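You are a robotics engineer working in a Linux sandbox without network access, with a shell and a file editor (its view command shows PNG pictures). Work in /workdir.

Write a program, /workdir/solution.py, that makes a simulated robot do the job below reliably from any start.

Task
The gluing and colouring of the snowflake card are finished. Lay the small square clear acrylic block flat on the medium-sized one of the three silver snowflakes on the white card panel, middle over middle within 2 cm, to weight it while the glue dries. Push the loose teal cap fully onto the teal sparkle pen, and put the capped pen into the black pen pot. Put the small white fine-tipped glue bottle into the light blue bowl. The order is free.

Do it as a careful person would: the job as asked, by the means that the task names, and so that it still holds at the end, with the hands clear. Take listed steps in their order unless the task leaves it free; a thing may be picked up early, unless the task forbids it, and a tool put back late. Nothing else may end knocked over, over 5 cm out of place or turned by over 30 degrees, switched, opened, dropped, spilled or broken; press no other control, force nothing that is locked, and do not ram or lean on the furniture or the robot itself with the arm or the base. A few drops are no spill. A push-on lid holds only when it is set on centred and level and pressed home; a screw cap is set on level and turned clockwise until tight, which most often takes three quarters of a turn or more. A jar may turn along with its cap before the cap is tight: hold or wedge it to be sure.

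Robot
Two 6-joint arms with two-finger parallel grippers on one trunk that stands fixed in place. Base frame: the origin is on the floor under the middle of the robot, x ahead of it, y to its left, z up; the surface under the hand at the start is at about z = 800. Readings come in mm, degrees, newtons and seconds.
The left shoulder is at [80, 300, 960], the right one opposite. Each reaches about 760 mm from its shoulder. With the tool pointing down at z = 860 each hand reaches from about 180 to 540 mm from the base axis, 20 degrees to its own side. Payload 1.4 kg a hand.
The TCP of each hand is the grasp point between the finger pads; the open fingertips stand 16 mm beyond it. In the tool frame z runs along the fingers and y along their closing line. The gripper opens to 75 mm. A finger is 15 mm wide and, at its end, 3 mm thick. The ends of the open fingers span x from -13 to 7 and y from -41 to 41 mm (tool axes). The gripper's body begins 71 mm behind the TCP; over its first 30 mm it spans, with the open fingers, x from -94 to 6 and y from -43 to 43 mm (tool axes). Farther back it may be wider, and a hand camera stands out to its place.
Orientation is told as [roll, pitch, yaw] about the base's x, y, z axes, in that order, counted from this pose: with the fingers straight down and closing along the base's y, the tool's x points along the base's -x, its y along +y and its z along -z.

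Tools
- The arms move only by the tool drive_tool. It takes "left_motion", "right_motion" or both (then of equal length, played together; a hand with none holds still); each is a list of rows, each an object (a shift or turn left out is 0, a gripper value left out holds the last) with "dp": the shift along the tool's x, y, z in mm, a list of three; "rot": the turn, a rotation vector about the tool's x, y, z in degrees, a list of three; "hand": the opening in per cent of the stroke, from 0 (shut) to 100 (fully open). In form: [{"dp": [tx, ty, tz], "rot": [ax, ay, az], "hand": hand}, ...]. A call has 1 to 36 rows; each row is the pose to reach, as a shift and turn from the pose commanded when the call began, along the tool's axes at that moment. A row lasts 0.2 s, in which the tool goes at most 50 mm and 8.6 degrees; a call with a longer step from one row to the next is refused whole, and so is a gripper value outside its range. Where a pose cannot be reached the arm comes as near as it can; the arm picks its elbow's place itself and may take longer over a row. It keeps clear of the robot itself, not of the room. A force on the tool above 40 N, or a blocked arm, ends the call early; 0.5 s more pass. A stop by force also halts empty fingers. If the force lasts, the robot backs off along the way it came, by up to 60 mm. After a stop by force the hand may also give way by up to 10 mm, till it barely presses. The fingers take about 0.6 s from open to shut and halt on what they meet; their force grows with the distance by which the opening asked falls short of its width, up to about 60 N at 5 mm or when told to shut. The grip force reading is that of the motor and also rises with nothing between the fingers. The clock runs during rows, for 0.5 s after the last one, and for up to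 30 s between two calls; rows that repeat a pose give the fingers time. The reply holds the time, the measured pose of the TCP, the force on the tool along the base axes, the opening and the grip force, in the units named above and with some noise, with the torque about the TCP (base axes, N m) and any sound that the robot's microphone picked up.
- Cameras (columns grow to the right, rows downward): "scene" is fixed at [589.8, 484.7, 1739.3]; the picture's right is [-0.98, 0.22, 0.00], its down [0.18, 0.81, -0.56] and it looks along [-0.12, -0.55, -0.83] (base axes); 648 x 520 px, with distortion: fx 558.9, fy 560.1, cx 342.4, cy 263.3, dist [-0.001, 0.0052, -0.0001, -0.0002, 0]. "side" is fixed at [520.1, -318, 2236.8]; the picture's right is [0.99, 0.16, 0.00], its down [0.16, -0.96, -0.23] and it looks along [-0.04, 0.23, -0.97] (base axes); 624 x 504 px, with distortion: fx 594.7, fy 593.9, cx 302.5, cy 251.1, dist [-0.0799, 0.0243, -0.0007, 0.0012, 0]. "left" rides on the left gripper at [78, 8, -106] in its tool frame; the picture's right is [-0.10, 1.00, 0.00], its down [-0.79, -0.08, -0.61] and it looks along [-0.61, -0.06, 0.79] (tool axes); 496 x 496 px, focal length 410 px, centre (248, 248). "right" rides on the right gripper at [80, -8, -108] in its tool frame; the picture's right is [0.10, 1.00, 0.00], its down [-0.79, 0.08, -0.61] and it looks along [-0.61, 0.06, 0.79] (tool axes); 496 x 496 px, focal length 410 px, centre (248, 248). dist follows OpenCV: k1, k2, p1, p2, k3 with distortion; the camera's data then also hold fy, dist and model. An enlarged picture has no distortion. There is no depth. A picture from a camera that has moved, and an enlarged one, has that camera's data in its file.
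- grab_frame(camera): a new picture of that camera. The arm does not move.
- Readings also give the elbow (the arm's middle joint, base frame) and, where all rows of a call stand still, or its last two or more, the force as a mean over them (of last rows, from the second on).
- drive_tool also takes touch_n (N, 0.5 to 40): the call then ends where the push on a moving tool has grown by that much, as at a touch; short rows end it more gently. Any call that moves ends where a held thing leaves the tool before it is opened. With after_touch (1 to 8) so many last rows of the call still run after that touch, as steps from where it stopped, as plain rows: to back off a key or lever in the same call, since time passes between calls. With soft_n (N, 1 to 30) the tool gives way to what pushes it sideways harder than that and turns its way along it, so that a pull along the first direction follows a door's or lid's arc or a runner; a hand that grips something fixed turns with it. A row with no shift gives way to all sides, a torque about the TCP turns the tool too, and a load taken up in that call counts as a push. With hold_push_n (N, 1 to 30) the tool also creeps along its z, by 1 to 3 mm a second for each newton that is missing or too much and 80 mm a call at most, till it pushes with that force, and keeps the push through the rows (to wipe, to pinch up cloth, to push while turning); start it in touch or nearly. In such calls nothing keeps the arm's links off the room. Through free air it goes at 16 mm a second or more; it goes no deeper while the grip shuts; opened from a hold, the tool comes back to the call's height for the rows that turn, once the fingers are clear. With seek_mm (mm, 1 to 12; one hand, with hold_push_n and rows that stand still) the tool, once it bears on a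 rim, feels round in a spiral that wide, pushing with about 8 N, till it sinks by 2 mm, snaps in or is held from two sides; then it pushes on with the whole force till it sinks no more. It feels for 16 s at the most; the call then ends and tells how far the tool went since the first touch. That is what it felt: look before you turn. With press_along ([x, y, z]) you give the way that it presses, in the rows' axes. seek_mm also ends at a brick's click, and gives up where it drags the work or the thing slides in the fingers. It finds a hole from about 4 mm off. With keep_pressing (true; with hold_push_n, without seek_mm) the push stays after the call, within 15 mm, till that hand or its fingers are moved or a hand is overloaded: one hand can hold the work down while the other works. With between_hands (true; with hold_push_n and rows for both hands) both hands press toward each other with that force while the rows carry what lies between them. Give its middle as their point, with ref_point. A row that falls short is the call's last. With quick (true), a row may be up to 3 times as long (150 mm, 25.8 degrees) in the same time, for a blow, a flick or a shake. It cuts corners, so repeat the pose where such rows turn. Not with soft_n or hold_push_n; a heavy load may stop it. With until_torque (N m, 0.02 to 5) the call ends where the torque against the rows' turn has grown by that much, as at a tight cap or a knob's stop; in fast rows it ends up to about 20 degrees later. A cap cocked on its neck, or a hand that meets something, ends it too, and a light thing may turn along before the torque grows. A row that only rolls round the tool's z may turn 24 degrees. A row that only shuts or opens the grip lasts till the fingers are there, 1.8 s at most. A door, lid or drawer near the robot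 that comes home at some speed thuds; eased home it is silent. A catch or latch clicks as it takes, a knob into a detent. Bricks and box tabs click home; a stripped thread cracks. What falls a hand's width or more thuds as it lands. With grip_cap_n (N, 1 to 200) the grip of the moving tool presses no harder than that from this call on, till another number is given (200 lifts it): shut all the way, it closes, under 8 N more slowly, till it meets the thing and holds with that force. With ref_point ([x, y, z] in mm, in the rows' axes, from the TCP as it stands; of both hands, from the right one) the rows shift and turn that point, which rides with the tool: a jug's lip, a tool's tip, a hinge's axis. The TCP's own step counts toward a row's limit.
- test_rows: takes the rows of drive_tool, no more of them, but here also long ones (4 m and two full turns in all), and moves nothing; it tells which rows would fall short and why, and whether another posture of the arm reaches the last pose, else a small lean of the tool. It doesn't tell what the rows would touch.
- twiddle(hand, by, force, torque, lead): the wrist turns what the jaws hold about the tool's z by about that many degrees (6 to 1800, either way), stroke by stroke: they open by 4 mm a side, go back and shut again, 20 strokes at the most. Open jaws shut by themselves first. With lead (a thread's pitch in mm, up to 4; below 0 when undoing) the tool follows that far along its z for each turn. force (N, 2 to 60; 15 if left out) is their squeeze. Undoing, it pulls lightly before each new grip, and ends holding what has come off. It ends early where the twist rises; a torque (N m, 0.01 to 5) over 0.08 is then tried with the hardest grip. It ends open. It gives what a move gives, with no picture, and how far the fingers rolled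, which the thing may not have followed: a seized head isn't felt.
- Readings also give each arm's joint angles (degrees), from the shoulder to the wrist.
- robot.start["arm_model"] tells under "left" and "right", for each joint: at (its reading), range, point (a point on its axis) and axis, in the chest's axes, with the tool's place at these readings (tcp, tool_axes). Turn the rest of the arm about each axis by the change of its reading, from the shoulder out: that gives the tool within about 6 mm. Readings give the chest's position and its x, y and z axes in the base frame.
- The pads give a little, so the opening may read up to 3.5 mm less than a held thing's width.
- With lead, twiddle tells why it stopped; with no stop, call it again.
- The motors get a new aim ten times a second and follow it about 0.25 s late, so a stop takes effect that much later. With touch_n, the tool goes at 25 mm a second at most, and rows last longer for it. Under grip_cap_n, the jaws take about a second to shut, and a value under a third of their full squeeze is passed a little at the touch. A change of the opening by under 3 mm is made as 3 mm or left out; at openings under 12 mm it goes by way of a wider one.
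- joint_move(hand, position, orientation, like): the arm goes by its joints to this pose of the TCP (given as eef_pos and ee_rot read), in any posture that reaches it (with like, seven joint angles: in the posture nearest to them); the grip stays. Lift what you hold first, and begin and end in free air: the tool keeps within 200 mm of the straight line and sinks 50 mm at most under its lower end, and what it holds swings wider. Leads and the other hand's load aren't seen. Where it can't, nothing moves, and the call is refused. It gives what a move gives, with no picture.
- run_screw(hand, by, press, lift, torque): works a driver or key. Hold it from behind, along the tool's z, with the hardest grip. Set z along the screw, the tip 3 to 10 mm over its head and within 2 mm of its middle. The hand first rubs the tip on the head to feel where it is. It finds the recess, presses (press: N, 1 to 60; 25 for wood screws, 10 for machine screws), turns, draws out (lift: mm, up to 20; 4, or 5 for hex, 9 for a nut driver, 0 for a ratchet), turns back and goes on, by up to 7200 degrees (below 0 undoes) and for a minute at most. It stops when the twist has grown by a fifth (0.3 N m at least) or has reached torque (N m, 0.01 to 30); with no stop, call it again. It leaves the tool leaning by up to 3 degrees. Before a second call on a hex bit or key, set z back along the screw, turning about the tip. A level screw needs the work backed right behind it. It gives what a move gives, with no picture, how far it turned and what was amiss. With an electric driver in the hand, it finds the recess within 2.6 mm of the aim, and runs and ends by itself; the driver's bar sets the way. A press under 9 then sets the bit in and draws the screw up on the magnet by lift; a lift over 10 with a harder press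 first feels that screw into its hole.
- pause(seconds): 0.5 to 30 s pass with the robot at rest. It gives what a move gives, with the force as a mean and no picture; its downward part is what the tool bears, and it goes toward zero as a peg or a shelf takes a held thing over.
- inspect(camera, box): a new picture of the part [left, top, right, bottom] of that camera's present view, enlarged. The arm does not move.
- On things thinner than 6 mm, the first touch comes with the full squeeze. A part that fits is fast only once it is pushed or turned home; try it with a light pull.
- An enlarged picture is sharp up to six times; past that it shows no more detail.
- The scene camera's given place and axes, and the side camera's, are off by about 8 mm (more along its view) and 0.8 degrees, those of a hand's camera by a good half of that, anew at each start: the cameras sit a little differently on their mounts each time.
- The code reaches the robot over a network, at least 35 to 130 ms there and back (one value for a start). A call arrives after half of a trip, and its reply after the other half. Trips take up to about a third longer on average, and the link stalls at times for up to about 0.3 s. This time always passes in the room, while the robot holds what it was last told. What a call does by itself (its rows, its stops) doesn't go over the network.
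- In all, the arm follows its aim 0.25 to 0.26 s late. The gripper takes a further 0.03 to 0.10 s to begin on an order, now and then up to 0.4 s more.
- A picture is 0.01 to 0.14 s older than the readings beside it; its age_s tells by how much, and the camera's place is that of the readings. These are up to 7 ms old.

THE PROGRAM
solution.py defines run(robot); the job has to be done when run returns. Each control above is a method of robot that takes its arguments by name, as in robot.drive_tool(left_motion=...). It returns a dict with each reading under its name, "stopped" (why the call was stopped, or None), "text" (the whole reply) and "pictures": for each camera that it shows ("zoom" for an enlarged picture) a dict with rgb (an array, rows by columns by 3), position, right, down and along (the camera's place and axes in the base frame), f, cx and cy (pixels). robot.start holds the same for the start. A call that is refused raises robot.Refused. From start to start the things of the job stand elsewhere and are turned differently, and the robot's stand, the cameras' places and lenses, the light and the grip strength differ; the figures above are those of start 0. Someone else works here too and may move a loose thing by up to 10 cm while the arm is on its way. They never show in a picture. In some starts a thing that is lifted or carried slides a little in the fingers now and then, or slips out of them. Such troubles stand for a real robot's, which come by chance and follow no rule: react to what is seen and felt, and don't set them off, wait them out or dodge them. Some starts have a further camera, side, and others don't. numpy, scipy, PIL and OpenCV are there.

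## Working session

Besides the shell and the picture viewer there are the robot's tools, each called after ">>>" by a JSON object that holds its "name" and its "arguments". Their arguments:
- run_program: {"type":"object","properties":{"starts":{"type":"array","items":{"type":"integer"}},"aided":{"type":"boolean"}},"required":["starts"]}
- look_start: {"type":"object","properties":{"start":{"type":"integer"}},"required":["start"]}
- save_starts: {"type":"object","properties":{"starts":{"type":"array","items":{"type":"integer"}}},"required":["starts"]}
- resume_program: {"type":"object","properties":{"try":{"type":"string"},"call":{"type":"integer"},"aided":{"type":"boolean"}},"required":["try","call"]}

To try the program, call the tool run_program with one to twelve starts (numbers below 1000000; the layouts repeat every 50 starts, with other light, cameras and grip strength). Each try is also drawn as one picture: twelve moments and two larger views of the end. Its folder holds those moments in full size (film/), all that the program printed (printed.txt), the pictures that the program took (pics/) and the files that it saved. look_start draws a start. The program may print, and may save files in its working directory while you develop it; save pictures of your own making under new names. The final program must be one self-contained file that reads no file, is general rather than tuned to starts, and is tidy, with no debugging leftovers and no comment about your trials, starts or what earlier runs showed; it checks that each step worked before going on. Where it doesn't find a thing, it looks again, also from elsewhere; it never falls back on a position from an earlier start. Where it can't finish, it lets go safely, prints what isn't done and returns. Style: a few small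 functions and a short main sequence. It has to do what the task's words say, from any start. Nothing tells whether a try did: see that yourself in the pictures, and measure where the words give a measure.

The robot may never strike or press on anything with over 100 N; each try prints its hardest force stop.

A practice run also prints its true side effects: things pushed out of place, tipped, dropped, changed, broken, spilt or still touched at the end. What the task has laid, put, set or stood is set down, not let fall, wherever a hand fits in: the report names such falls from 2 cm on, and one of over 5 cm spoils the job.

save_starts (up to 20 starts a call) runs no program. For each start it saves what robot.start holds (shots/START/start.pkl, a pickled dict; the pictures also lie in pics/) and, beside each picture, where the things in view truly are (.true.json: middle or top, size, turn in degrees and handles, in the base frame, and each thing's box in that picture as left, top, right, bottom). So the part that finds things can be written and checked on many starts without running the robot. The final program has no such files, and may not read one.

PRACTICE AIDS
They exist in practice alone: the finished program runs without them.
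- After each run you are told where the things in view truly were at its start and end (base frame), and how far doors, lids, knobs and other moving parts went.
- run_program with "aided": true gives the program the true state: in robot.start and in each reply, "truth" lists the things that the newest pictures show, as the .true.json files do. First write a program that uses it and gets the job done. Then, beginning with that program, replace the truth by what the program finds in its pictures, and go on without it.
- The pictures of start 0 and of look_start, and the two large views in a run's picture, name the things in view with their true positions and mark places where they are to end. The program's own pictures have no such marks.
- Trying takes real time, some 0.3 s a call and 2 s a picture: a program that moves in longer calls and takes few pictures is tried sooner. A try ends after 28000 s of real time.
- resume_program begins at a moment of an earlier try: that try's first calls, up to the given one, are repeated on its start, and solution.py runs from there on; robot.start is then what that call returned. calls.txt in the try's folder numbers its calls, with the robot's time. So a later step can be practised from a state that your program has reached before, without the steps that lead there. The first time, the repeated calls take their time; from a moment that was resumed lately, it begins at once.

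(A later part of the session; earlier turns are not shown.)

```bash
cd /workdir && cat src/70_pen.py && cat src/80_main.py
```

```text
# ---------------------------------------------------------------- the pen and its cap

def pen_hold(along, angle):
    """The pen's pose in a hand that grips it at this point of its length, turned by this angle between the pads."""
    axes = turn(Y * angle)
    return PADS - along * axes[:, 0], axes


BY_BUTT, BY_CAP = pen_hold(-32, -82), pen_hold(66, 119)
ACROSS_FINGERS = {"left": pen_hold(20, 180), "right": pen_hold(-20, 0)}
CAP_ON_PEN = (PEN_SHOULDER + CAP_HALF) * X, turn(Y * 180)
NIB_LENGTH = PEN_TIP - PEN_SHOULDER
PEN_GAPE, RUN_UP = 36, 68


def backed(pose, away):
    return nudge(pose, np.r_[away, 0, 0, 0])


def hold_options(arm, held, pen, away):
    """The hand's poses, rolled round the pen, that hold it at this pose and can go back by away."""
    for roll in range(0, 360, 15):
        pose = compose(nudge(pen, np.r_[0, 0, 0, X * roll]), inverse(held))
        q, room = solve_joints(arm.side, pose)
        if room > 8 and solve_joints(arm.side, backed(pose, away))[1] > 8:
            across = unit(np.cross(pen[1][:, 0], compose(pose, arm.mount)[0] - pen[0]))
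            strain = max(abs(q[4] - 90) - (60 if arm.name == "left" else 35), 0)
            yield min(room, 20) / 2 - strain / 3 + 2 * np.cross(across, pen[1][:, 0])[2], pose, across


def meeting(bench, holds, aways, openings):
    """Poses in which both hands have the pen, each by its hold, and their cameras see it from two sides."""
    posts, pairs = bench.posts(), []
    for x, y, z, heading in product((0, 40), (-80, -40, 0, 40), (980, 1030, 1080), (50, 60, 70, 85)):
        pen = np.array([max(bench.mat[0] - 312, 400) + x, y, z]), turn(Z * heading)
        options = [list(hold_options(arm, held, pen, away)) for arm, held, away in zip(bench.arms, holds, aways)]
        pairs += [(a[0] + b[0] - 20 * (a[2] @ b[2]) ** 2 - z / 50, a[1], b[1]) for a, b in product(*options)]
    for _, *poses in sorted(pairs, key=lambda pair: -pair[0]):
        hands = [placed(pose, hand_points(opening)) for pose, opening in zip(poses, openings)]
        stops = [(arm, backed(pose, away * t)) for arm, pose, away in zip(bench.arms, poses, aways) for t in (0, 1)]
        free = (arm.clearance(pose, posts) > 25 and arm.room(pose) > 6 for arm, pose in stops)
        if cdist(*hands).min() > 12 and all(free):
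            return poses
    raise Trouble("the hands find no room to meet")


def pick_up_pen(bench):
    ways = [*product([0], range(70, 111, 10), (10, 25)), *product([180], (42, 50, 60, 70, 80, 90), (-20, -30))]
    grasps = [Grasp(bench.left, heading, pitch, along, -abs(pitch - 80) / 5) for heading, pitch, along in ways]
    pick_up(bench, bench.find(bench.pen), grasps)


def check_swing(arm, views, *shapes):
    """If all the views show the thing swung round between the pads, note that hold and have the step begin anew."""
    swings = [(PADS - turn(Y * angle) @ PADS, turn(Y * angle)) for angle in (-30, -20, -10, 10, 20, 30)]
    fits = [triangulate(views, compose(compose(arm.pose(), swing), arm.held.pose), *shapes) for swing in swings]
    pose, scores = max(fits, key=lambda fit: min(fit[1]))
    if min(scores) > 0.22:
        arm.held.pose = compose(inverse(arm.pose()), pose)
        raise Trouble(f"the {arm.held.shape.name} has swung round in the {arm.name} hand")


def see_hold(arm, views, *shapes):
    """Correct how a hand holds the pen or its cap from views of it."""
    pose, scores = triangulate(views, arm.holding(), *shapes)
    if max(scores) < 0.22:
        check_swing(arm, views, *shapes)
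    held = compose(inverse(arm.pose()), pose)
    if max(scores) < 0.1 or np.linalg.norm(placed(inverse(held), PADS)[1:]) > 15:
        raise Trouble(f"the {arm.held.shape.name} is not seen in the {arm.name} hand")
    arm.held.pose = held


def pass_pen(bench, giver, hold):
    """The other hand takes the pen, by this hold. The right hand is always the one nearer to the butt."""
    taker, order = giver.partner, slice(None, None, giver.side)
    poses = meeting(bench, (giver.held.pose, hold)[order], (-60 * Z, -80 * Z)[order], (PEN_WIDTH, PEN_GAPE)[order])
    giving, taking = poses[order]
    giver.travel(giving, bench.posts())
    taker.grip(PEN_GAPE)
    taker.travel(backed(taking, -80 * Z), bench.posts())
    see_hold(giver, (look(giver), look(taker)), giver.held.shape)
    taking = in_line(compose(taking, hold), giver.holding(), hold)
    taker.slide(taking, (0.4, 0.8, 1), speed=50)
    taker.settle(taking)
    take_hold(taker, Sighting(giver.held.shape, giver.holding()), 200 if hold is BY_BUTT else CAP.squeeze)
    let_go(giver, -60 * giving[1][:, 2], extra=25)
    bench.park()


def in_line(present, wanted, held):
    """The hand's pose that takes a round thing, so held, from its present pose onto the wanted one's axis."""
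    return compose((wanted[0], turn_onto(present[1][:, 0], wanted[1][:, 0]) @ present[1]), inverse(held))


def pick_up_cap(bench):
    """A standing cap has its mouth down. Of a lying one, the hand's camera sees the nearer end."""
    left, cap = bench.left, bench.find(CAP)
    if cap.shape is STANDING_CAP:
        ways = product(range(-90, 91, 10), (50, 56, 61, 70))
        pick_up(bench, cap, [Grasp(left, heading, pitch, 0, -abs(pitch - 61) / 2, 24) for heading, pitch in ways])
        left.held = Sighting(CAP, nudge(left.held.pose, np.r_[0, 0, 0, Y * 90]))
    else:
        ways = product((0, 180), (80, 85, 90))
        pick_up(bench, cap, [Grasp(left, heading, pitch, 0, -pitch / 5) for heading, pitch in ways])
        holds = left.held.pose, nudge(left.held.pose, np.r_[0, 0, 0, Y * 180])
        far, near = sorted(holds, key=lambda held: held[1][0, 0])
        score, = triangulate([look(left)], compose(left.pose(), near), MOUTH)[1]
        left.held.pose = near if score > MOUTH.enough else far


def cap_offset(bench):
    """The way from the cap's seat on the pen to its mouth."""
    return placed(bench.left.holding(), CAP_HALF * X) - placed(bench.right.holding(), PEN_SHOULDER * X)


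def see_pen_and_cap(bench):
    """The right camera sees the cap's mouth until the nib is there. So does the left, of a cap across its fingers."""
    left, right = bench.arms
    views, crosswise = (look(right), look(left)), abs(left.held.pose[1][2, 0]) < 0.5
    if np.linalg.norm(cap_offset(bench)) > NIB_LENGTH + 5:
        see_hold(left, views, MOUTH, MOUTH if crosswise else CAP)
    elif not crosswise:
        see_hold(left, views[1:], CAP)
    see_hold(right, views, PEN_POINT)


def face_pen_and_cap(bench):
    left, right = bench.arms
    holds = compose(left.held.pose, inverse(CAP_ON_PEN)), right.held.pose
    aways = 10 * holds[0][1][:, 0], -RUN_UP * holds[1][1][:, 0]
    poses = meeting(bench, holds, aways, (PEN_WIDTH, PEN_WIDTH))
    left.travel(poses[0], bench.posts())
    right.travel(backed(poses[1], aways[1]), bench.posts())


def thread_pen_into_cap(bench):
    """Steer the nib into the cap by eye. The hand keeps creeping on, as its joints lag anew at each reversal."""
    left, right = bench.arms
    for _ in range(70):
        if np.linalg.norm(cap_offset(bench)) < NIB_LENGTH + 20:
            see_pen_and_cap(bench)
        offset, axis = cap_offset(bench), right.holding()[1][:, 0]
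        gap = offset @ axis
        aside = offset - gap * axis
        miss = np.linalg.norm(aside)
        if gap < NIB_LENGTH + 3 and miss > (3.2 if gap > NIB_LENGTH - 4 else 7):
            right.shift((gap - RUN_UP) * axis)
            seat = compose(left.holding(), inverse(CAP_ON_PEN))
            right.step(in_line(right.holding(), backed(seat, -RUN_UP * X), right.held.pose))
        elif gap < 4:
            return
        else:
            right.shift(0.7 * aside + min(gap - 1, np.interp(miss, (1.5, 4), (4.5, 2))) * axis)
    raise Trouble("the nib does not go into the cap")


def press_together(bench, forces):
    """Aim each joint past its place by just what it yields, so that the hands push without shifting."""
    axis, motions = bench.right.holding()[1][:, 0], {}
    for arm in bench.arms:
        q = solve_joints(arm.side, arm.read_pose())[0]
        give = yielding(arm.side, arm.read_pose(), -arm.side * axis)
        aims = [forward(arm.side, q + give * force) for force in forces]
        motions[arm.name + "_motion"] = [as_row(difference(aims[0], aim)) for aim in aims[1:]]
    bench.left.readings.update(bench.left.robot.drive_tool(**motions))
    return "snap" in bench.left.readings["text"]


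def push_cap_home(bench):
    """Press harder and harder until the cap is heard to snap on, then ease off."""
    for force in range(5, 36, 5):
        snapped = press_together(bench, np.linspace(force - 5, force, 4))
        if snapped or bench.left.readings["stopped"]:
            break
    press_together(bench, np.linspace(force, 0, 10))
    if not snapped:
        raise Trouble("the cap does not snap on")


def hangs_from_fingers(arm):
    return bool(arm.held) and arm.held.shape is CAPPED_PEN and arm.held.pose[1][:, 0] @ BY_CAP[1][:, 0] > 0.93


def cap_pen(bench):
    """Cap the pen between the hands. The left hand keeps it if its hold suits the pot, else the right."""
    left, right = bench.arms
    face_pen_and_cap(bench)
    axis = right.holding()[1][:, 0]
    try:
        thread_pen_into_cap(bench)
        push_cap_home(bench)
    except Trouble:
        right.shift(-RUN_UP * axis)
        raise
    with suppress(Trouble):
        see_pen_and_cap(bench)
    bench.pen = right.held.shape = CAPPED_PEN
    left.held = Sighting(CAPPED_PEN, compose(inverse(left.pose()), right.holding()))
    done = right if hangs_from_fingers(left) else left
    let_go(done, -70 * done.pose()[1][:, 2], extra=25)
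    done.park(bench.posts())


def way_into_pot(arm, floor, free, heading):
    """Poses that lower the pen, each leaning it back only as far as the arm's reach needs, and what the way costs."""
    hinge, way, cost = level(bearing(floor - [60, 300 * arm.side, 0]) - 90), [], 0
    for height in np.linspace(200, 8, 13):
        butt = floor + height * Z + np.interp(height, (0, 130), (4, 11)) * free
        for lean in range(0, 31, 2):
            axes = turn(hinge * lean) @ turn(Z * heading) @ turn(Y * -90)
            pose = arm.carrying((butt - PEN_BUTT * axes[:, 0], axes))
            if arm.room(pose) > 6:
                break
        else:
            return np.inf, None
        way.append(pose)
        cost += lean / 8
    return cost + 12 * abs(pose[1][:, 1] @ free) + abs(solve_joints(arm.side, pose)[0][4] - 90) / 6, way


def teal_over(pot, camera):
    """The area of teal that a camera sees over the pot's rim."""
    view = look(camera, placed(pot.pose, post((-20, 70), (70, 70))))
    middle = pot.pose[0] + 25 * Z
    return vivid(view.sample(patch(middle, 55, 1.0, view.pose[1][:, 0], view.pose[1][:, 1]))[0]).sum()


def pen_is_in_pot(bench):
    if bench.bare_pot is None or holder(bench, CAPPED_PEN):
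        return False
    pot = bench.find(POT)
    return any(teal_over(pot, camera) > bare + 60 for camera, bare in zip(bench.cameras, bench.bare_pot))


def see_hanging_pen(bench):
    """Correct how the left hand holds the capped pen, from its own view and that of a camera in the room."""
    left = bench.left
    for camera in bench.cameras:
        views = look(left), look(camera, placed(left.holding(), CAPPED_PEN.points() * [1.2, 4, 4]))
        pose, scores = triangulate(views, left.holding(), CAPPED_PEN)
        if scores[-1] > 0.2:
            left.held.pose = compose(inverse(left.pose()), pose)
            return


def lower_pen(bench, pot, plan):
    """Follow the planned way down, aiming anew at two heights. If the pen is held up, lift it out again."""
    left, way = bench.left, plan()
    for stage in range(1, len(way)):
        try:
            if stage in (1, 4):
                see_hanging_pen(bench)
                way = plan() or way
            if stage in (4, len(way) - 1):
                bench.check_in_place(pot)
            left.step(way[stage], speed=40)
            if np.linalg.norm(left.pose()[0] - way[stage][0]) > 13:
                raise Trouble("the pen is held up in the pot")
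        except Trouble:
            for pose in way[stage - 1::-1]:
                left.step(pose)
            raise


def put_pen_in_pot(bench):
    """Lower the pen butt first into the free middle of the pot, past the thick marker that stands near it."""
    left, pot = bench.left, bench.find(POT)
    floor = at_height(pot.pose[0], MAT)
    view = look(bench.cameras[0], placed(pot.pose, post((-20, 50), (60, 50))))
    marker = match(view, MARKER, on_table(MARKER, floor), 22, 1.0, [0])[0]
    free = level(bearing(floor - marker.pose[0]) + next(bench.veers)) * (marker.score > MARKER.enough)
    heading = min(range(0, 360, 10), key=lambda heading: way_into_pot(left, floor, free, heading)[0])
    way = way_into_pot(left, floor, free, heading)[1]
    if not way:
        raise Trouble("the pen pot is out of reach")
    bare = [teal_over(pot, camera) for camera in bench.cameras]
    left.travel(way[0], bench.posts())
    bench.bare_pot = bare
    lower_pen(bench, pot, lambda: way_into_pot(left, floor, free, heading)[1])
    let_go(left, 70 * Z, extra=6)
    if not pen_is_in_pot(bench):
        raise Trouble("the pen is not seen in the pot")


def cap_and_pot_pen(bench):
    left, right = bench.arms
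    if pen_is_in_pot(bench):
        return
    if not hangs_from_fingers(left) and not right.held:
        if not holder(bench, bench.pen):
            empty_hands(bench)
            pick_up_pen(bench)
        pass_pen(bench, left, BY_BUTT)
    if bench.pen is PEN:
        if not left.held:
            pick_up_cap(bench)
        cap_pen(bench)
    if right.held:
        pass_pen(bench, right, BY_CAP)
    put_pen_in_pot(bench)


# ---------------------------------------------------------------- the whole job

def recover(bench):
    """After a mishap: note what has slipped out, free empty fingers and go back to the waiting places."""
    bench.left.readings.update(bench.left.robot.pause(seconds=1))
    for arm in bench.arms:
        with suppress(Trouble):
            arm.check_hold()
    for arm in bench.arms:
        if not arm.held:
            arm.grip(arm.opening() + 16)
        if arm.pose()[0][2] < TABLE + 60:
            arm.slide(shifted(arm.pose(), 50 * Z))
    bench.park()


def persist(bench, step):
    """Try a step until it is done or the same trouble has come four times. A repeat makes it start afresh."""
    troubles = []
    while True:
        try:
            step(bench)
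            return True
        except Exception as trouble:
            print(f"Setback: {trouble}.")
            troubles.append(str(trouble))
        repeats = troubles.count(troubles[-1])
        give_up = repeats == 4 or len(troubles) == 12
        for remedy in (recover, empty_hands, recover) if give_up or repeats == 2 else (recover,):
            with suppress(Exception):
                remedy(bench)
        if give_up:
            return False


def run(robot):
    bench = Bench(robot)
    jobs = {"the glue bottle is not in the bowl": put_glue_in_bowl,
            "the pen is not capped and in the pot": cap_and_pot_pen,
            "the block is not on the snowflake": lay_block_on_flake}
    ready = persist(bench, get_ready)
    undone = [lack for lack, job in jobs.items() if not (ready and persist(bench, job))]
    print(f"Not done: {'; '.join(undone)}." if undone else "Done.")
```

```bash
cd /workdir && cat src/00_head.py src/10_geometry.py src/20_pictures.py
```

```text
"""Weight the snowflake with the block, cap the teal pen and pot it, put the glue in the bowl.

Lengths are in mm and angles in degrees, in the base frame. A pose is (position, tool axes).
"""
from contextlib import suppress
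from dataclasses import dataclass, replace
from functools import lru_cache
from itertools import cycle, islice, product

import cv2
import numpy as np
from scipy import ndimage, signal
from scipy.optimize import least_squares
from scipy.spatial.distance import cdist
from scipy.spatial.transform import Rotation

X, Y, Z = np.eye(3)
TABLE, MAT, CARD = 800.0, 803.0, 804.0
GRID_PITCH = 25.4
MAT_MIDDLE, MAT_HALF = np.array([47.0, -14.0, 0.0]), np.array([159.0, 216.0])  # from the snowflake


class Trouble(Exception):
    """A step did not work out."""


# ---------------------------------------------------------------- geometry

SIDES = {"left": 1, "right": -1}
TOOL_DOWN = np.diag([-1.0, 1.0, -1.0])
LINKS = np.array([264.0, 252.24, 74.0])
FOREARM_BEND = 13.76
WRIST_TO_TCP = np.array([44.0, 0.0, 166.3])
JOINT_MIN = np.array([-148, -88, 2, -88, 2, -118])
JOINT_MAX = np.array([173, 118, 175, 88, 178, 118])
JOINT_STIFFNESS = np.array([80, 80, 80, 10, 10, 10])  # N m per radian


def unit(v):
    return v / np.linalg.norm(v)


def turn(vector):
    return cv2.Rodrigues(np.radians(vector, dtype=float))[0]


def turn_vector(matrix):
    return Rotation.from_matrix(matrix).as_rotvec(degrees=True)


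def level(heading):
    return np.array([np.cos(np.radians(heading)), np.sin(np.radians(heading)), 0.0])


def bearing(v):
    return np.degrees(np.arctan2(v[1], v[0]))


def attitude(heading, pitch, roll=0.0):
    """Tool axes with the fingers pointing along heading, pitch degrees below level."""
    return turn(Z * heading) @ turn(Y * (pitch - 90)) @ turn(Z * roll) @ TOOL_DOWN


def compose(a, b):
    return a[0] + a[1] @ b[0], a[1] @ b[1]


def inverse(pose):
    return -pose[1].T @ pose[0], pose[1].T


def nudge(pose, step):
    """The pose after a shift and turn (six numbers) along its own axes."""
    return compose(pose, (step[:3], turn(step[3:])))


def difference(a, b):
    """The step that nudges pose a onto pose b."""
    shift, axes = compose(inverse(a), b)
    return np.r_[shift, turn_vector(axes)]


def shifted(pose, shift):
    return pose[0] + shift, pose[1]


def placed(pose, points):
    return points @ pose[1].T + pose[0]


def turn_onto(a, b):
    """The shortest turn that takes direction a to direction b."""
    return Rotation.align_vectors([b], [a])[0].as_matrix()


def link_angles(q):
    return np.radians([q[1], q[1] + q[2] - FOREARM_BEND, q[1] + q[2] + q[3]])


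def arm_points(side, q):
    """Elbow, wrist pitch joint and wrist yaw joint."""
    angles = link_angles(q)
    out, up = 20 + np.cumsum(LINKS * np.sin(angles)), np.cumsum(LINKS * np.cos(angles))
    return [60, 300 * side, 960] + np.outer(out, level(-side * q[0])) + np.outer(up, Z)


def forward(side, q):
    wrist = turn(Y * (q[1] + q[2] + q[3] - 180)) @ turn(X * side * (q[4] - 90)) @ turn(Z * side * q[5])
    axes = turn(Z * -side * q[0]) @ wrist @ TOOL_DOWN
    return arm_points(side, q)[2] + axes @ WRIST_TO_TCP, axes


def solve_joints(side, pose):
    """Joint angles for a pose, and the room (mm or degrees) left to the nearest limit."""
    wrist = pose[0] - pose[1] @ WRIST_TO_TCP - [60, 300 * side, 960]
    swing = bearing(wrist)
    local = turn(Z * -swing) @ pose[1] @ TOOL_DOWN
    pitch, yaw, roll = bearing(local[::-2, 2]), -np.degrees(np.arcsin(local[1, 2])), bearing(local[1, 1::-1])
    out = np.hypot(*wrist[:2]) - 20 + LINKS[2] * np.sin(np.radians(pitch))
    up = wrist[2] + LINKS[2] * np.cos(np.radians(pitch))
    a, b, span = LINKS[0], LINKS[1], np.hypot(out, up)
    bend = np.arccos(np.clip((span**2 - a**2 - b**2) / (2 * a * b), -1, 1))
    shoulder = np.degrees(np.arctan2(out, up) - np.arctan2(b * np.sin(bend), a + b * np.cos(bend)))
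    elbow = np.degrees(bend) + FOREARM_BEND
    q = np.array([-side * swing, shoulder, elbow, pitch + 180 - shoulder - elbow,
                  90 + side * yaw, side * roll])
    return q, min(a + b - span, *(q - JOINT_MIN), *(JOINT_MAX - q))


def yielding(side, pose, force):
    """How far, in degrees, each soft joint gives under a force at the TCP."""
    q = solve_joints(side, pose)[0]
    levers = np.array([forward(side, q + step)[0] - forward(side, q - step)[0] for step in 0.5 * np.eye(6)])
    return np.degrees(np.degrees(levers) / 1000 @ force / JOINT_STIFFNESS)


# ---------------------------------------------------------------- pictures

def camera_pose(picture):
    axes = np.array([picture["right"], picture["down"], picture["along"]], float)
    return np.array(picture["position"], float), Rotation.from_matrix(axes.T).as_matrix()


@dataclass
class View:
    """A picture with its camera's corrected pose and its colour for the grey of the mat."""
    picture: dict
    pose: tuple
    grey: np.ndarray

    def nudged(self, step):
        return View(self.picture, nudge(self.pose, step), self.grey)

    def project(self, points):
        local = (points - self.pose[0]) @ self.pose[1]
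        depth = np.maximum(local[..., 2], 1.0)
        x, y, p = local[..., 0] / depth, local[..., 1] / depth, self.picture
        k1, k2, p1, p2, k3 = p.get("dist", np.zeros(5))
        r2 = x * x + y * y
        gain = 1 + r2 * (k1 + r2 * (k2 + r2 * k3))
        u = x * gain + 2 * p1 * x * y + p2 * (r2 + 2 * x * x)
        v = y * gain + 2 * p2 * x * y + p1 * (r2 + 2 * y * y)
        return np.stack([p["cx"] + p["f"] * u, p["cy"] + p.get("fy", p["f"]) * v], axis=-1)

    def sample(self, points):
        """Log colours, relative to the mat, at a grid of points, and which of them are in view."""
        rgb = self.picture["rgb"]
        pixels = (self.project(points) - 0.5).astype(np.float32)
        seen = ((pixels > 0) & (pixels < np.array(rgb.shape[1::-1]) - 1)).all(axis=-1)
        colour = cv2.remap(np.ascontiguousarray(rgb), pixels[..., 0], pixels[..., 1],
                           cv2.INTER_LINEAR, borderMode=cv2.BORDER_REPLICATE)
        return np.log((colour + 8.0) / (self.grey + 8.0)).astype(np.float32), seen


@dataclass
class Change(View):
    """A view that leaves out whatever an earlier one from the same place shows alike."""
    earlier: View

    def sample(self, points):
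        colour, seen = super().sample(points)
        change = ndimage.gaussian_filter(abs(colour - self.earlier.sample(points)[0]).mean(axis=2), 1.5)
        return colour, seen & ndimage.binary_dilation(change > 0.05, iterations=2)


def patch(middle, half, step, along=X, across=Y):
    """A grid of points in a plane: columns run along the first direction, rows along the second."""
    u, v = (np.arange(-round(h / step), round(h / step) + 1) * step for h in np.broadcast_to(half, 2))
    return middle + u[None, :, None] * along + v[:, None, None] * across


def at_height(point, z):
    return np.array([point[0], point[1], z], float)


def teal(colour):
    return colour[..., 1] - colour[..., 0]


def peak(score):
    return np.unravel_index(np.argmax(score), score.shape)


def averaged(image, kernel):
    return signal.fftconvolve(image, kernel / abs(kernel).sum(), "same")


def find_flake(view, near, half):
    """The medium silver snowflake: untinted spokes all round, out to 25 mm, then bare card."""
    points = patch(at_height(near, CARD), half, 1.0)
    colour, seen = view.sample(points)
    light = np.clip(160 + 50 * colour.mean(axis=2), 0, 255)
    ink = np.clip((light - cv2.medianBlur(light.astype(np.uint8), 41)) / 50, -0.2, 0.2) * seen
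    y, x = np.mgrid[-31:32, -31:32]
    radius = np.hypot(x, y)
    disc, ring = (radius > 9) & (radius < 25), (radius > 27) & (radius < 31)
    star = disc * np.exp(12j * np.arctan2(y, x))
    spokes = np.maximum(abs(averaged(ink, star)), abs(averaged(abs(ink), star)))
    inside, beyond = averaged(abs(ink), disc) + 0.01, averaged(abs(ink), ring)
    tint = averaged(teal(colour), disc) - averaged(teal(colour), ring)
    score = spokes / np.sqrt(inside) * np.clip(1.3 - beyond / inside, 0, 1) * np.clip(1.5 - 30 * tint, 0, 1)
    return points[peak(score)], score.max()


def grid_crossings(view, near):
    """Where the heavy lines of the mat's inch grid seem to cross."""
    points = patch(at_height(near, MAT), 200, 0.5)
    colour, seen = view.sample(points)
    light = colour.mean(axis=2)
    ridges = [ndimage.gaussian_filter(light, sigma, order=order)
              for sigma, order in (((2.0, 9), (2, 0)), ((9, 2.0), (0, 2)))]
    score = np.minimum(*ridges) * ndimage.minimum_filter(seen, 25)
    return points[(score == ndimage.maximum_filter(score, 61)) & (score > 0.001)]


def fit_lattice(points):
    """The mapping from the points to grid cells that most of them agree with, and those points."""
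    best = None, np.zeros(len(points), bool)
    seeds = points[np.argsort(np.linalg.norm(points - np.median(points, axis=0), axis=1))[:20]]
    for seed, pitch in product(seeds, GRID_PITCH * np.array([0.8, 0.9, 1, 1.12, 1.25, 1.4])):
        mapping = np.vstack([np.c_[np.eye(2), -seed] / pitch, Z])
        for reach, slack in ((1.8, 0.2), (2.8, 0.15), (4, 0.1), (6, 0.08), (16, 0.06), (16, 0.04)):
            cells = cv2.perspectiveTransform(points[None], mapping)[0]
            good = (abs(cells - cells.round()).max(axis=1) < slack) & (np.linalg.norm(cells, axis=1) < reach)
            if good.sum() < 6 or min(np.ptp(cells[good].round(), axis=0)) < 1:
                break
            if reach < 4:
                known = np.c_[points[good], np.ones(good.sum())]
                mapping[:2] = np.linalg.lstsq(known, cells[good].round(), rcond=None)[0].T
            else:
                mapping = cv2.findHomography(points[good], cells[good].round())[0]
            if mapping is None:
                break
        else:
            best = max(best, (mapping, good), key=lambda fit: fit[1].sum())
    return best


def pose_over_mat(view, near):
    """The camera's pose in the axes of the mat's grid, counted from the snowflake, or None."""
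    crossings = grid_crossings(view, near)
    mapping, good = fit_lattice(crossings[:, :2]) if len(crossings) else (None, [])
    if sum(good) < 20:
        return None
    cells = cv2.perspectiveTransform(np.vstack([near, crossings[good]])[None, :, :2], mapping)[0]
    marks = at_height(near, MAT) + np.c_[(cells[1:].round() - cells[0]) * GRID_PITCH, np.zeros(sum(good))]
    pixels = view.project(crossings[good])
    fit = least_squares(lambda step: (view.nudged(step).project(marks) - pixels).ravel(),
                        np.zeros(6), loss="soft_l1", f_scale=0.5)
    flake, score = find_flake(view.nudged(fit.x), near, 110)
    return shifted(nudge(view.pose, fit.x), -flake) if score > 0.06 else None


def mat_colour(view, flake):
    colour, seen = view.sample(patch(at_height(flake, MAT), 90, 3.0))
    return np.exp(np.median(colour[seen], axis=0)) * (view.grey + 8) - 8


def fingertip_pixels(pictures):
    """The tips of the open fingers, which alone stay dark in all of a hand camera's pictures."""
    light = np.max([p["rgb"] for p in pictures], axis=(0, 3)).astype(np.float32)
    tips = []
    for left in (90, 290):
        window = cv2.GaussianBlur(light, (0, 0), 0.8)[160:320, left:left + 120]
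        limit = (np.percentile(window[-30:], 15) + np.median(window[:25])) / 2
        labels = ndimage.label(window < limit)[0]
        rows, columns = np.nonzero(labels == np.argmax(np.bincount(labels[-1])[1:]) + 1)
        tips.append([left + columns[rows <= rows.min() + 3].mean() + 0.5, 160 + rows.min()])
    return np.array(tips)
```

```bash
cd /workdir && cat src/25_things.py src/30_arm.py
```

```text
# ---------------------------------------------------------------- the things and how they look

def ramp(value, low, high):
    return np.clip((value - low) / (high - low), 0, 1)


def vivid(colour):
    return ramp(teal(colour), 0.12, 0.32) * ramp(abs(colour[..., 2] - colour[..., 1] + 0.06), 0.28, 0.14)


def vivid_end(colour):
    """The pen's nib or cap is tested apart from its barrel, which looks the same both ways round."""
    return 0.35 + 0.65 * vivid(colour)


def shade(colour):
    """How much darker than most of its surroundings a colour is."""
    light = colour.mean(axis=2)
    return np.percentile(light, 70) - light


def dull(colour):
    return 1 - vivid(colour)


def black(colour):
    return ramp(shade(colour), 0.15, 0.7) * dull(colour)


def red(colour):
    return ramp(-teal(colour), 0.4, 0.8)


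def white(colour):
    neutral = ramp(abs(colour[..., 0] - colour[..., 2] - 0.02), 0.26, 0.1) * ramp(teal(colour), 0.15, 0.05)
    return neutral * ramp(colour.mean(axis=2), -0.9, -0.6)


def pale_blue(colour):
    return ramp(abs(teal(colour) - 0.19), 0.18, 0.06)


def clear(colour):
    return ramp(teal(colour), 0.2, 0.1) * ramp(colour.mean(axis=2), -1.2, -0.9)


def any_colour(colour):
    return np.ones(colour.shape[:2])


def rod(*rings):
    """Points of a round body along x, from (x, radius) pairs."""
    return np.array([x * X + np.roll(radius * level(a), 1) for x, radius in rings for a in range(0, 360, 15)])


def post(*rings):
    """The same, along z."""
    return np.roll(rod(*rings), -1, axis=1)


def slab(half, *heights):
    return np.array(list(product((-half, half), (-half, half), heights)), float)


@dataclass(eq=False)
class Shape:
    """Convex parts, each with a test of its colour, round an origin so high over the table."""
    name: str
    height: float
    parts: list
    turns: range  # the headings in which it looks different
    enough: float  # the score from which it counts as seen
    squeeze: float = 30  # newtons

    def points(self):
        return np.vstack([points for points, _ in self.parts])

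    def width(self):
        return np.ptp(self.points()[:, 1])


PEN_BUTT, PEN_SHOULDER, PEN_TIP, CAP_HALF, PEN_WIDTH = -70.0, 36.5, 70.0, 20.0, 11.0
BARREL = [(rod((PEN_BUTT, 5.3), (-54, 5.5)), black), (rod((-54, 5.5), (20.5, 5.5)), vivid),
          (rod((20.5, 5.5), (35.5, 5.5)), black)]
NIB = [(rod((35.5, 5.5), (PEN_SHOULDER, 5.5)), vivid), (rod((PEN_SHOULDER, 3.3), (53, 3.1), (PEN_TIP, 0.2)), vivid_end)]
SLEEVE = rod((-CAP_HALF, 4.5), (1.5 - CAP_HALF, 5.3), (CAP_HALF, 5.3))  # its mouth is toward +x
PEN = Shape("pen", 5.5, BARREL + NIB, range(0, 360, 5), 0.3)
PEN_POINT = Shape("pen", 5.5, [(rod((-5, 5.5), (20.5, 5.5)), vivid), BARREL[2], *NIB], PEN.turns, 0.15)
CAPPED_PEN = Shape("pen", 5.5, BARREL + [((PEN_SHOULDER + CAP_HALF) * X - SLEEVE, vivid_end)], range(0, 360, 5), 0.3)
CAP = Shape("cap", 5.3, [(SLEEVE, vivid), (rod((CAP_HALF, 3.7)), any_colour)], range(0, 360, 12), 0.3, 35)
MOUTH = Shape("cap", 5.3, [(rod((CAP_HALF - 0.1, 5.3)), vivid), CAP.parts[1]], range(1), 0.2)
STANDING_CAP = Shape("cap", CAP_HALF, [(SLEEVE @ turn(Y * 90).T, vivid)], range(1), 0.3, 35)
BOTTLE = Shape("glue bottle", 12, [(rod((-27, 12), (20, 12), (27, 7)), white), (rod((27, 9), (41, 9)), white),
                                   (rod((41, 3.5), (60, 0.8)), any_colour)], range(0, 360, 10), 0.2, 12)
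ON_EDGE = slab(23.6, -5, 5) @ turn(Y * 90)
BLOCK = Shape("block", 5, [(slab(23.6, -5, 5), clear), (slab(23.6, 5), clear)], range(0, 90, 6), 0.2)
STANDING_BLOCK = Shape("block", 23.6, [(ON_EDGE, clear), (ON_EDGE[ON_EDGE[:, 2] > 0], clear)], range(0, 180, 6), 0.2)
BOWL = Shape("bowl", 41, [(post((-41, 24), (-30, 39), (-16, 49), (0, 53)), any_colour),
                          (post((0, 53)), pale_blue)], range(1), 0.2)
POT = Shape("pen pot", 98, [(post((-98, 40), (0, 40)), black), (post((-98, 40), (-93, 40)), black),
                            (post((0, 40)), any_colour)], range(1), 0.1)
MARKER = Shape("marker", 138, [(post((-6, 9), (0, 9)), red), (post((0, 9)), red)], range(1), 0.04)
POSTURES = {CAP.name: (STANDING_CAP, CAP), BLOCK.name: (BLOCK, STANDING_BLOCK)}


@dataclass(eq=False)
class Sighting:
    shape: Shape
    pose: tuple
    score: float = 0.0

    def posts(self):
        """Upright cylinders (x, y, radius, top) that cover it."""
        if self.shape is POT:
            return np.array([[*self.pose[0][:2], 48, TABLE + 178]])
        points = self.shape.points()
        radius, top = points[:, 1].max(), self.pose[0][2] + points[:, 2].max()
        if self.shape is BLOCK:
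            middles, radius = slab(16, 0) * [1, 1, 0], 10
            middles = np.vstack([middles, middles * X, middles * Y])
        else:
            middles = np.linspace(points[:, 0].min() + radius, points[:, 0].max() - radius, 12)[:, None] * X
        return np.array([[x, y, radius, top] for x, y, _ in placed(self.pose, middles)])


def edge_field(image):
    """Each pixel's edge direction, as the cosine and sine of twice its angle, faded where it is weak."""
    dx, dy = (ndimage.gaussian_filter(image, (1.1, 1.1, 0), order=order) for order in ((0, 1, 0), (1, 0, 0)))
    field = np.dstack([(dx * dx - dy * dy).sum(axis=2), (2 * dx * dy).sum(axis=2)])
    return field / ((dx * dx + dy * dy).sum(axis=2, keepdims=True) + 0.035**2)


def silhouettes(shape, pose, eye, plane):
    """The parts' outlines, as cast from the eye on the plane through the pose, the farthest first."""
    outlines = []
    for points, test in shape.parts:
        rays = placed(pose, points) - eye
        cast = eye + rays * ((pose[0] - eye) @ plane[2] / (rays @ plane[2]))[:, None] - pose[0]
        outlines.append((np.linalg.norm(rays.mean(axis=0)), cast @ plane[:2].T, test))
    return [outline[1:] for outline in sorted(outlines, key=lambda outline: -outline[0])]


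def drawn(outlines, reach, step):
    """A picture of the outlines with one channel for each."""
    labels = np.zeros(2 * (2 * reach[::-1] + 1), np.uint8)
    for label, (points, _) in enumerate(outlines, 1):
        corners = np.rint(16 * (2 * (points / step + reach) + 0.5)).astype(np.int32)
        cv2.fillConvexPoly(labels, cv2.convexHull(corners), label, shift=4)
    return np.dstack([cv2.resize(np.float32(labels == label), None, fx=0.5, fy=0.5, interpolation=cv2.INTER_AREA)
                      for label in range(1, len(outlines) + 1)])


def match(view, shape, guess, half, step, turns, normal=Z, count=1):
    """The best fits of a shape's edges and colours, shifted from the guess within a plane and turned in it."""
    across = unit(np.cross(normal, guess[1][:, 0]))
    plane = np.array([np.cross(across, normal), across, normal])
    options = [turn(normal * angle) @ guess[1] for angle in turns]
    outlines = [silhouettes(shape, (guess[0], axes), view.pose[0], plane) for axes in options]
    reach = np.max([abs(points).max(axis=0) for parts in outlines for points, _ in parts], axis=0)
    reach = (np.minimum(reach, 400) / step).astype(int) + 5
    places = patch(guess[0], half, step, *plane[:2])
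    colour, seen = view.sample(patch(guess[0], (reach + np.array(places.shape[1::-1]) // 2) * step, step, *plane[:2]))
    edges = edge_field(colour) * seen[..., None]
    likeness = {test: np.float32(np.where(seen, test(colour), 0.9)) for _, test in shape.parts}
    scores, drawn_edges = [], []
    for parts in outlines:
        drawing = drawn(parts, reach, step)
        lines = edge_field(0.3 * drawing)
        score = cv2.matchTemplate(edges, lines / np.linalg.norm(lines, axis=2).sum(), cv2.TM_CCORR)
        for test, image in likeness.items():
            area = drawing[..., [test is own for _, own in parts]].sum(axis=2)
            if area.sum() > 1:
                score *= cv2.matchTemplate(image, area / area.sum(), cv2.TM_CCORR)
        scores.append(score)
        drawn_edges.append(lines)
    best, which, found = np.max(scores, axis=0), np.argmax(scores, axis=0), []
    for _ in range(count):
        at = peak(best)
        whole = evenness(edges[at[0]:, at[1]:], drawn_edges[which[at]])
        found.append(Sighting(shape, (places[at], options[which[at]]), best[at] * whole))
        best[np.linalg.norm(places - places[at], axis=2) < 30] = 0
    return found


def evenness(edges, lines):
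    """Near 1 if all four quarters of the drawn lines are seen alike, near 0 if one is missing."""
    weight = np.linalg.norm(lines, axis=2)
    agreement = (edges[:len(lines), :lines.shape[1]] * lines).sum(axis=2)
    (row, column), (rows, columns) = ndimage.center_of_mass(weight), np.indices(weight.shape)
    quarter = (2 * (rows > row) + (columns > column)).ravel()
    shares = np.bincount(quarter, agreement.ravel()) / (np.bincount(quarter, weight.ravel()) + 1e-3)
    return np.sqrt(np.clip(shares.min() / max(shares.mean(), 1e-3), 0.05, 1))


def on_table(shape, point, heading=0.0):
    return at_height(point, TABLE + shape.height), turn(Z * heading)


def refine(view, sighting):
    turns = np.arange(-7, 8) if len(sighting.shape.turns) > 1 else [0]
    closer = match(view, sighting.shape, sighting.pose, 14, 1.0, turns)[0]
    final = match(view, closer.shape, closer.pose, 3, 0.5, np.multiply(turns, 0.25))[0]
    return Sighting(closer.shape, final.pose, closer.score)


def in_the_air(shape):
    """The shape with tests of its colours that hold against any background."""
    tests = {black: dull, vivid_end: vivid}
    return replace(shape, parts=[(points, tests.get(test, test)) for points, test in shape.parts])


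def triangulate(views, pose, *shapes):
    """The pose of a pen or cap in the air, fitted in turn to the views that show it well, and their scores.

    There is one shape for all the views or one for each.
    """
    for half, step, angle in ((14, 0.7, 2.5), (7, 0.45, 1.0), (7, 0.35, 0.3)):
        scores = []
        for view, shape in zip(views, cycle(shapes)):
            turns = angle * np.arange(-4, 5) if len(shape.turns) > 1 else [0]
            found = match(view, in_the_air(shape), pose, half, step, turns, unit(view.pose[0] - pose[0]))[0]
            pose = found.pose if found.score > 0.22 else pose
            scores.append(found.score)
    return pose, scores


# ---------------------------------------------------------------- the arms

FULL_OPENING = 75.0
FINGERTIPS = np.array([[6.0, -39.0, 16.0], [6.0, 39.0, 16.0]])
PADS = np.array([-3.0, 0.0, 10.0])  # where the fingers pinch a thin thing
TRUNK = np.array([[0, y, 135, 905] for y in range(-400, 401, 50)], float)
TABLE_TOP = np.array([[500, 0, 2000, TABLE + 5]])
EMPTY_WAITS = [(290, 340, 1090, 0)]  # x, y, z and heading of the left hand
LOADED_WAITS = [(440, 220, 1130, 0), (430, 40, 1100, -35), (440, 480, 1130, 25)]


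@lru_cache
def hand_points(opening):
    """Points all over the hand and its camera, in tool axes."""
    points = []
    for z in range(16, -57, -12):
        for x in np.linspace(7, max(-94, -5 - 1.05 * (16 - z) - 1.3 * max(0, -27 - z)), 8):
            points += [(x, s * (opening / 2 + t), z) for s in (-1, 1) for t in (0, 3 + 0.3 * (16 - z))]
    points += product(np.linspace(-94, 6, 8), np.linspace(-45, 45, 7), (-71, -86, -101))
    points += [(-44, 0, z) + 33 * level(a) for z in range(-120, -201, -20) for a in range(0, 360, 30)]
    points += [(x, y, -120) for x in range(-10, 80, 10) for y in (-10, 10)]
    points += [(89 + x, y, z - 120) for x, z in ((17, 2), (-17, -2), (2, -17), (-2, 17)) for y in (-22, 0, 22)]
    return np.array(points, float)


def gap_to(balls, posts):
    """The least gap between balls (x, y, z, radius) and upright cylinders (x, y, radius, top)."""
    beside = cdist(balls[:, :2], posts[:, :2]) - posts[:, 2]
    return (np.maximum(beside, balls[:, 2:3] - posts[:, 3]) - balls[:, 3:]).min()


def gap_between(balls, others):
    return (cdist(balls[:, :3], others[:, :3]) - balls[:, 3:] - others[:, 3]).min()


def as_row(step):
    return {"dp": list(step[:3]), "rot": list(step[3:])}


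def eased(count):
    t = np.arange(1, count + 1) / count
    return t * t * (3 - 2 * t)


class Arm:
    """One arm, worked in true poses: its readings are corrected by what calibration found."""

    def __init__(self, robot, name, readings):
        self.robot, self.name, self.side, self.readings = robot, name, SIDES[name], readings
        self.mount = compose(inverse(self.read_pose()), camera_pose(robot.start["pictures"][name]))
        self.home = self.read_pose()
        self.errors = np.zeros(24)  # joint offsets, sag, the offsets of tool and camera, and a shift
        self.grey = np.full(3, 170.0)
        self.held = None  # what it holds, with its pose in tool axes
        self.as_gripped = None  # its camera's view of that before the lift
        self.partner = None

    def read_pose(self):
        axes = Rotation.from_euler("xyz", self.readings[self.name + "_ee_rot"], degrees=True).as_matrix()
        return np.array(self.readings[self.name + "_eef_pos"], float), axes @ TOOL_DOWN

    def to_true(self, read):
        """Each joint is off by its own offset, by sag, and by its share, to first order, of a fixed shift."""
        q, behind, ahead = (solve_joints(self.side, shifted(read, t * self.errors[21:]))[0] for t in (0, -0.01, 0.01))
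        levers = np.array([[1, 0.6, 0.25], [0, 1, 0.4], [0, 0, 1]]) @ np.sin(link_angles(q))
        bend = np.sin(np.radians(min(q[2] - FOREARM_BEND, 90))) ** 2
        share = 50 * (ahead - behind) * bend / (bend + 0.009)
        bent = q + self.errors[:6] + np.r_[0, self.errors[6:9] * levers, 0, 0] + share
        tool = compose(read, compose(inverse(forward(self.side, q)), forward(self.side, bent)))
        return nudge(tool, self.errors[9:15])

    def aim(self, true):
        """The pose that is read at a true one, and the room to the arm's limits, less if it is not quite met."""
        q, room = solve_joints(self.side, true)
        read, tries = shifted(forward(self.side, q - self.errors[:6]), -self.errors[21:]), []
        while len(tries) < 7 and (len(tries) < 2 or tries[-1][0] > 0.1):
            rest = compose(inverse(self.to_true(read)), true)
            tries.append((np.linalg.norm(rest[0]), compose(read, rest)))
            read = tries[-1][1]
        miss, read = min(tries, key=lambda attempt: attempt[0])
        return read, min(room, solve_joints(self.side, read)[1] - 5 * miss)

    def to_read(self, true):
        return self.aim(true)[0]

    def pose(self):
        return self.to_true(self.read_pose())

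    def opening(self):
        return self.readings[self.name + "_grip_width"]

    def room(self, pose):
        return self.aim(pose)[1]

    def corrected(self, picture):
        tool = self.to_true(compose(camera_pose(picture), inverse(self.mount)))
        return compose(tool, nudge(self.mount, self.errors[15:21]))

    def holding(self):
        """The pose of what it holds."""
        return compose(self.pose(), self.held.pose)

    def carrying(self, pose):
        """The hand's pose that puts what it holds at this pose."""
        return compose(pose, inverse(self.held.pose))

    def check_hold(self):
        if self.held and self.opening() < self.held.shape.width() - 5:
            name, self.held = self.held.shape.name, None
            raise Trouble(f"the {self.name} hand has lost the {name}")

    def balls(self, pose, opening=None):
        """Balls that cover the forearm, the hand and what it holds."""
        points = hand_points(round(self.opening() if opening is None else opening))
        if self.held:
            body = self.held.shape.points()
            spine = np.linspace(body.min(axis=0) * X, body.max(axis=0) * X, 12)
            points = np.vstack([points, placed(self.held.pose, np.vstack([body[::3], spine]))])
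        elbow, wrist, joint = arm_points(self.side, solve_joints(self.side, pose)[0])
        outward = np.cross(joint - wrist, np.cross(Z, joint - [60, 300 * self.side, 0]))
        links = np.vstack([np.linspace(elbow, wrist, 8), joint, joint - 65 * unit(outward)])
        return np.vstack([np.c_[placed(pose, points), np.zeros(len(points))], np.c_[links, np.full(len(links), 42)]])

    def clearance(self, pose, posts, opening=None):
        return gap_to(self.balls(pose, opening), np.vstack([TRUNK, posts]))

    def drive(self, steps, **options):
        """Run rows, given as steps from the present aim. A stop of the call is Trouble."""
        self.call([as_row(step) for step in steps], **options)
        if self.readings["stopped"]:
            raise Trouble(f"{self.name} hand: {self.readings['stopped']}")
        self.check_hold()

    def call(self, rows, **options):
        self.readings.update(self.robot.drive_tool(**{self.name + "_motion": rows}, **options))

    def grip(self, opening, force=200):
        self.call([{"hand": min(100.0, 100 * opening / FULL_OPENING)}], grip_cap_n=force)

    def step(self, goal, speed=60):
        """One straight move from where the hand is read to be, which also takes out its lag."""
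        step = difference(self.read_pose(), self.to_read(goal))
        rows = max(np.linalg.norm(step[:3]) / (0.2 * speed), np.linalg.norm(step[3:]) / 4)
        self.drive([step * t for t in eased(min(int(rows) + 1, 36))])

    def shift(self, vector, speed=25):
        """Move the aim without turning it, which leaves the wrist's friction undisturbed."""
        rows = int(np.linalg.norm(vector) / (0.2 * speed)) + 2
        self.drive([np.r_[vector @ self.pose()[1] * t, 0, 0, 0] for t in eased(rows)])

    def settle(self, goal, within=1.2, tries=5):
        for _ in range(tries):
            miss = difference(self.pose(), goal)
            if np.linalg.norm(miss[:3]) < within and np.linalg.norm(miss[3:]) < 0.5 * within:
                break
            self.step(goal)

    def slide(self, goal, stops=(0.3, 0.7, 1.0), speed=60):
        """Go along a straight line, coming back onto it at each stop."""
        start = self.pose()
        for t in stops:
            self.step(nudge(start, difference(start, goal) * t), speed)

    def joint_path(self, poses):
        joints = [solve_joints(self.side, self.to_read(pose))[0] for pose in poses]
        return np.vstack([np.linspace(a, b, int(abs(b - a).max() / 2.5) + 2) for a, b in zip(joints, joints[1:])])

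    def route(self, goal, posts):
        """A joint path to the goal that keeps off the posts, the table and the other arm, rising only as needed."""
        if self.room(goal) < 0:
            raise Trouble(f"the {self.name} hand does not reach so far")
        start, routes = self.pose(), []
        other = self.partner.balls(self.partner.pose())
        groups = [TRUNK, TABLE_TOP, *posts[:, None]]

        def gaps(pose):
            balls = self.balls(pose)
            return np.array([gap_between(balls, other), *(gap_to(balls, group) for group in groups)])

        wanted = np.minimum(25, np.minimum(gaps(start), gaps(goal)) - 3)
        for first, last in sorted(product((0, 50, 110, 180, 260), repeat=2), key=sum):
            path = self.joint_path([start, self.raised(start, first), self.raised(goal, last), goal])
            least = np.min([gaps(self.to_true(forward(self.side, q))) for q in path], axis=0)
            if (least >= wanted).all():
                return path
            routes.append((least[least < wanted].min(), path))
        gap, path = max(routes, key=lambda route: route[0])
        if gap < 5:
            raise Trouble(f"the {self.name} hand finds no free way")
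        return path

    def raised(self, pose, height):
        """The pose so much higher, its fingers swung forward as far as the arm needs for that."""
        hinge = level(bearing(pose[0] - [60, 300 * self.side, 0]) - 90)
        options = [(pose[0] + Z * height, turn(hinge * swing) @ pose[1]) for swing in range(0, 50, 10)]
        return next((option for option in options if height and self.room(option) > 3), pose)

    def travel(self, goal, posts):
        """Follow a free route, slowly where the arm is stretched, and let the hand come to rest."""
        path = self.route(goal, posts)
        poses = [forward(self.side, q) for q in path]
        legs = np.array([difference(a, b) for a, b in zip(poses, poses[1:])])
        stretch = 1 / np.sin(np.radians(np.clip(path[:, 2] - FOREARM_BEND, 18, 90)))
        spans = (np.linalg.norm(legs[:, :3], axis=1) / 30, np.linalg.norm(legs[:, 3:], axis=1) / 5,
                 15 * abs(np.diff(stretch)))
        clock = np.cumsum(np.r_[0, np.max(spans, axis=0) + 1e-3])
        places = np.interp(eased(int(clock[-1]) + 2) * clock[-1], clock, np.arange(len(clock)))
        rows = [nudge(poses[int(t)], legs[min(int(t), len(legs) - 1)] * (t % 1)) for t in places] + 6 * poses[-1:]
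        base = self.read_pose()
        for first in range(0, len(rows), 36):
            self.drive([difference(base, row) for row in rows[first:first + 36]])
            base = rows[first:first + 36][-1]
        self.settle(goal, within=4, tries=2)

    def park(self, posts, *sights):
        """Wait out of the way and clear of these lines of sight; with a load, well over the table."""
        options = [(np.array([x, y * self.side, z]), attitude(heading * self.side, 48))
                   for x, y, z, heading in (LOADED_WAITS if self.held else EMPTY_WAITS)]
        avoided = np.vstack([self.partner.balls(self.partner.pose()), *sights])
        pose = max(options, key=lambda pose: min(gap_between(self.balls(pose), avoided), 20))
        if np.linalg.norm(self.pose()[0] - pose[0]) > 15:
            self.travel(pose, posts)

    def view(self, picture):
        return View(picture, self.corrected(picture), self.grey)


class FixedCamera:
    """A camera in the room, with the correction to its given pose."""

    def __init__(self, robot, name):
        self.robot, self.name = robot, name
        self.error, self.grey = np.zeros(6), np.full(3, 170.0)

    def view(self, picture):
        return View(picture, nudge(camera_pose(picture), self.error), self.grey)

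    def sight(self, thing):
        """Balls that fill its line of sight to a thing."""
        eye = self.robot.start["pictures"][self.name]["position"]
        return np.linspace([*thing.pose[0], thing.shape.width() / 2 + 20], [*eye, 0], 60)


def look(camera, points=None):
    """A new view from an arm's or a fixed camera, enlarged to show the points if any are given."""
    robot, name = camera.robot, camera.name
    if points is None:
        return camera.view(robot.grab_frame(camera=name)["pictures"][name])
    whole = camera.view(robot.start["pictures"][name])
    if isinstance(camera, Arm):
        whole.pose = compose(camera.pose(), nudge(camera.mount, camera.errors[15:21]))
    size = np.array(whole.picture["rgb"].shape[1::-1])
    pixels = whole.project(np.reshape(points, (-1, 3))).clip(0, size)
    half = size * np.clip((np.ptp(pixels, axis=0) / size).max(), 1 / 6, 1) / 2
    middle = np.clip((pixels.min(axis=0) + pixels.max(axis=0)) / 2, half, size - half)
    box = [int(round(v)) for v in (*(middle - half), *(middle + half))]
    return camera.view(robot.inspect(camera=name, box=box)["pictures"]["zoom"])
```

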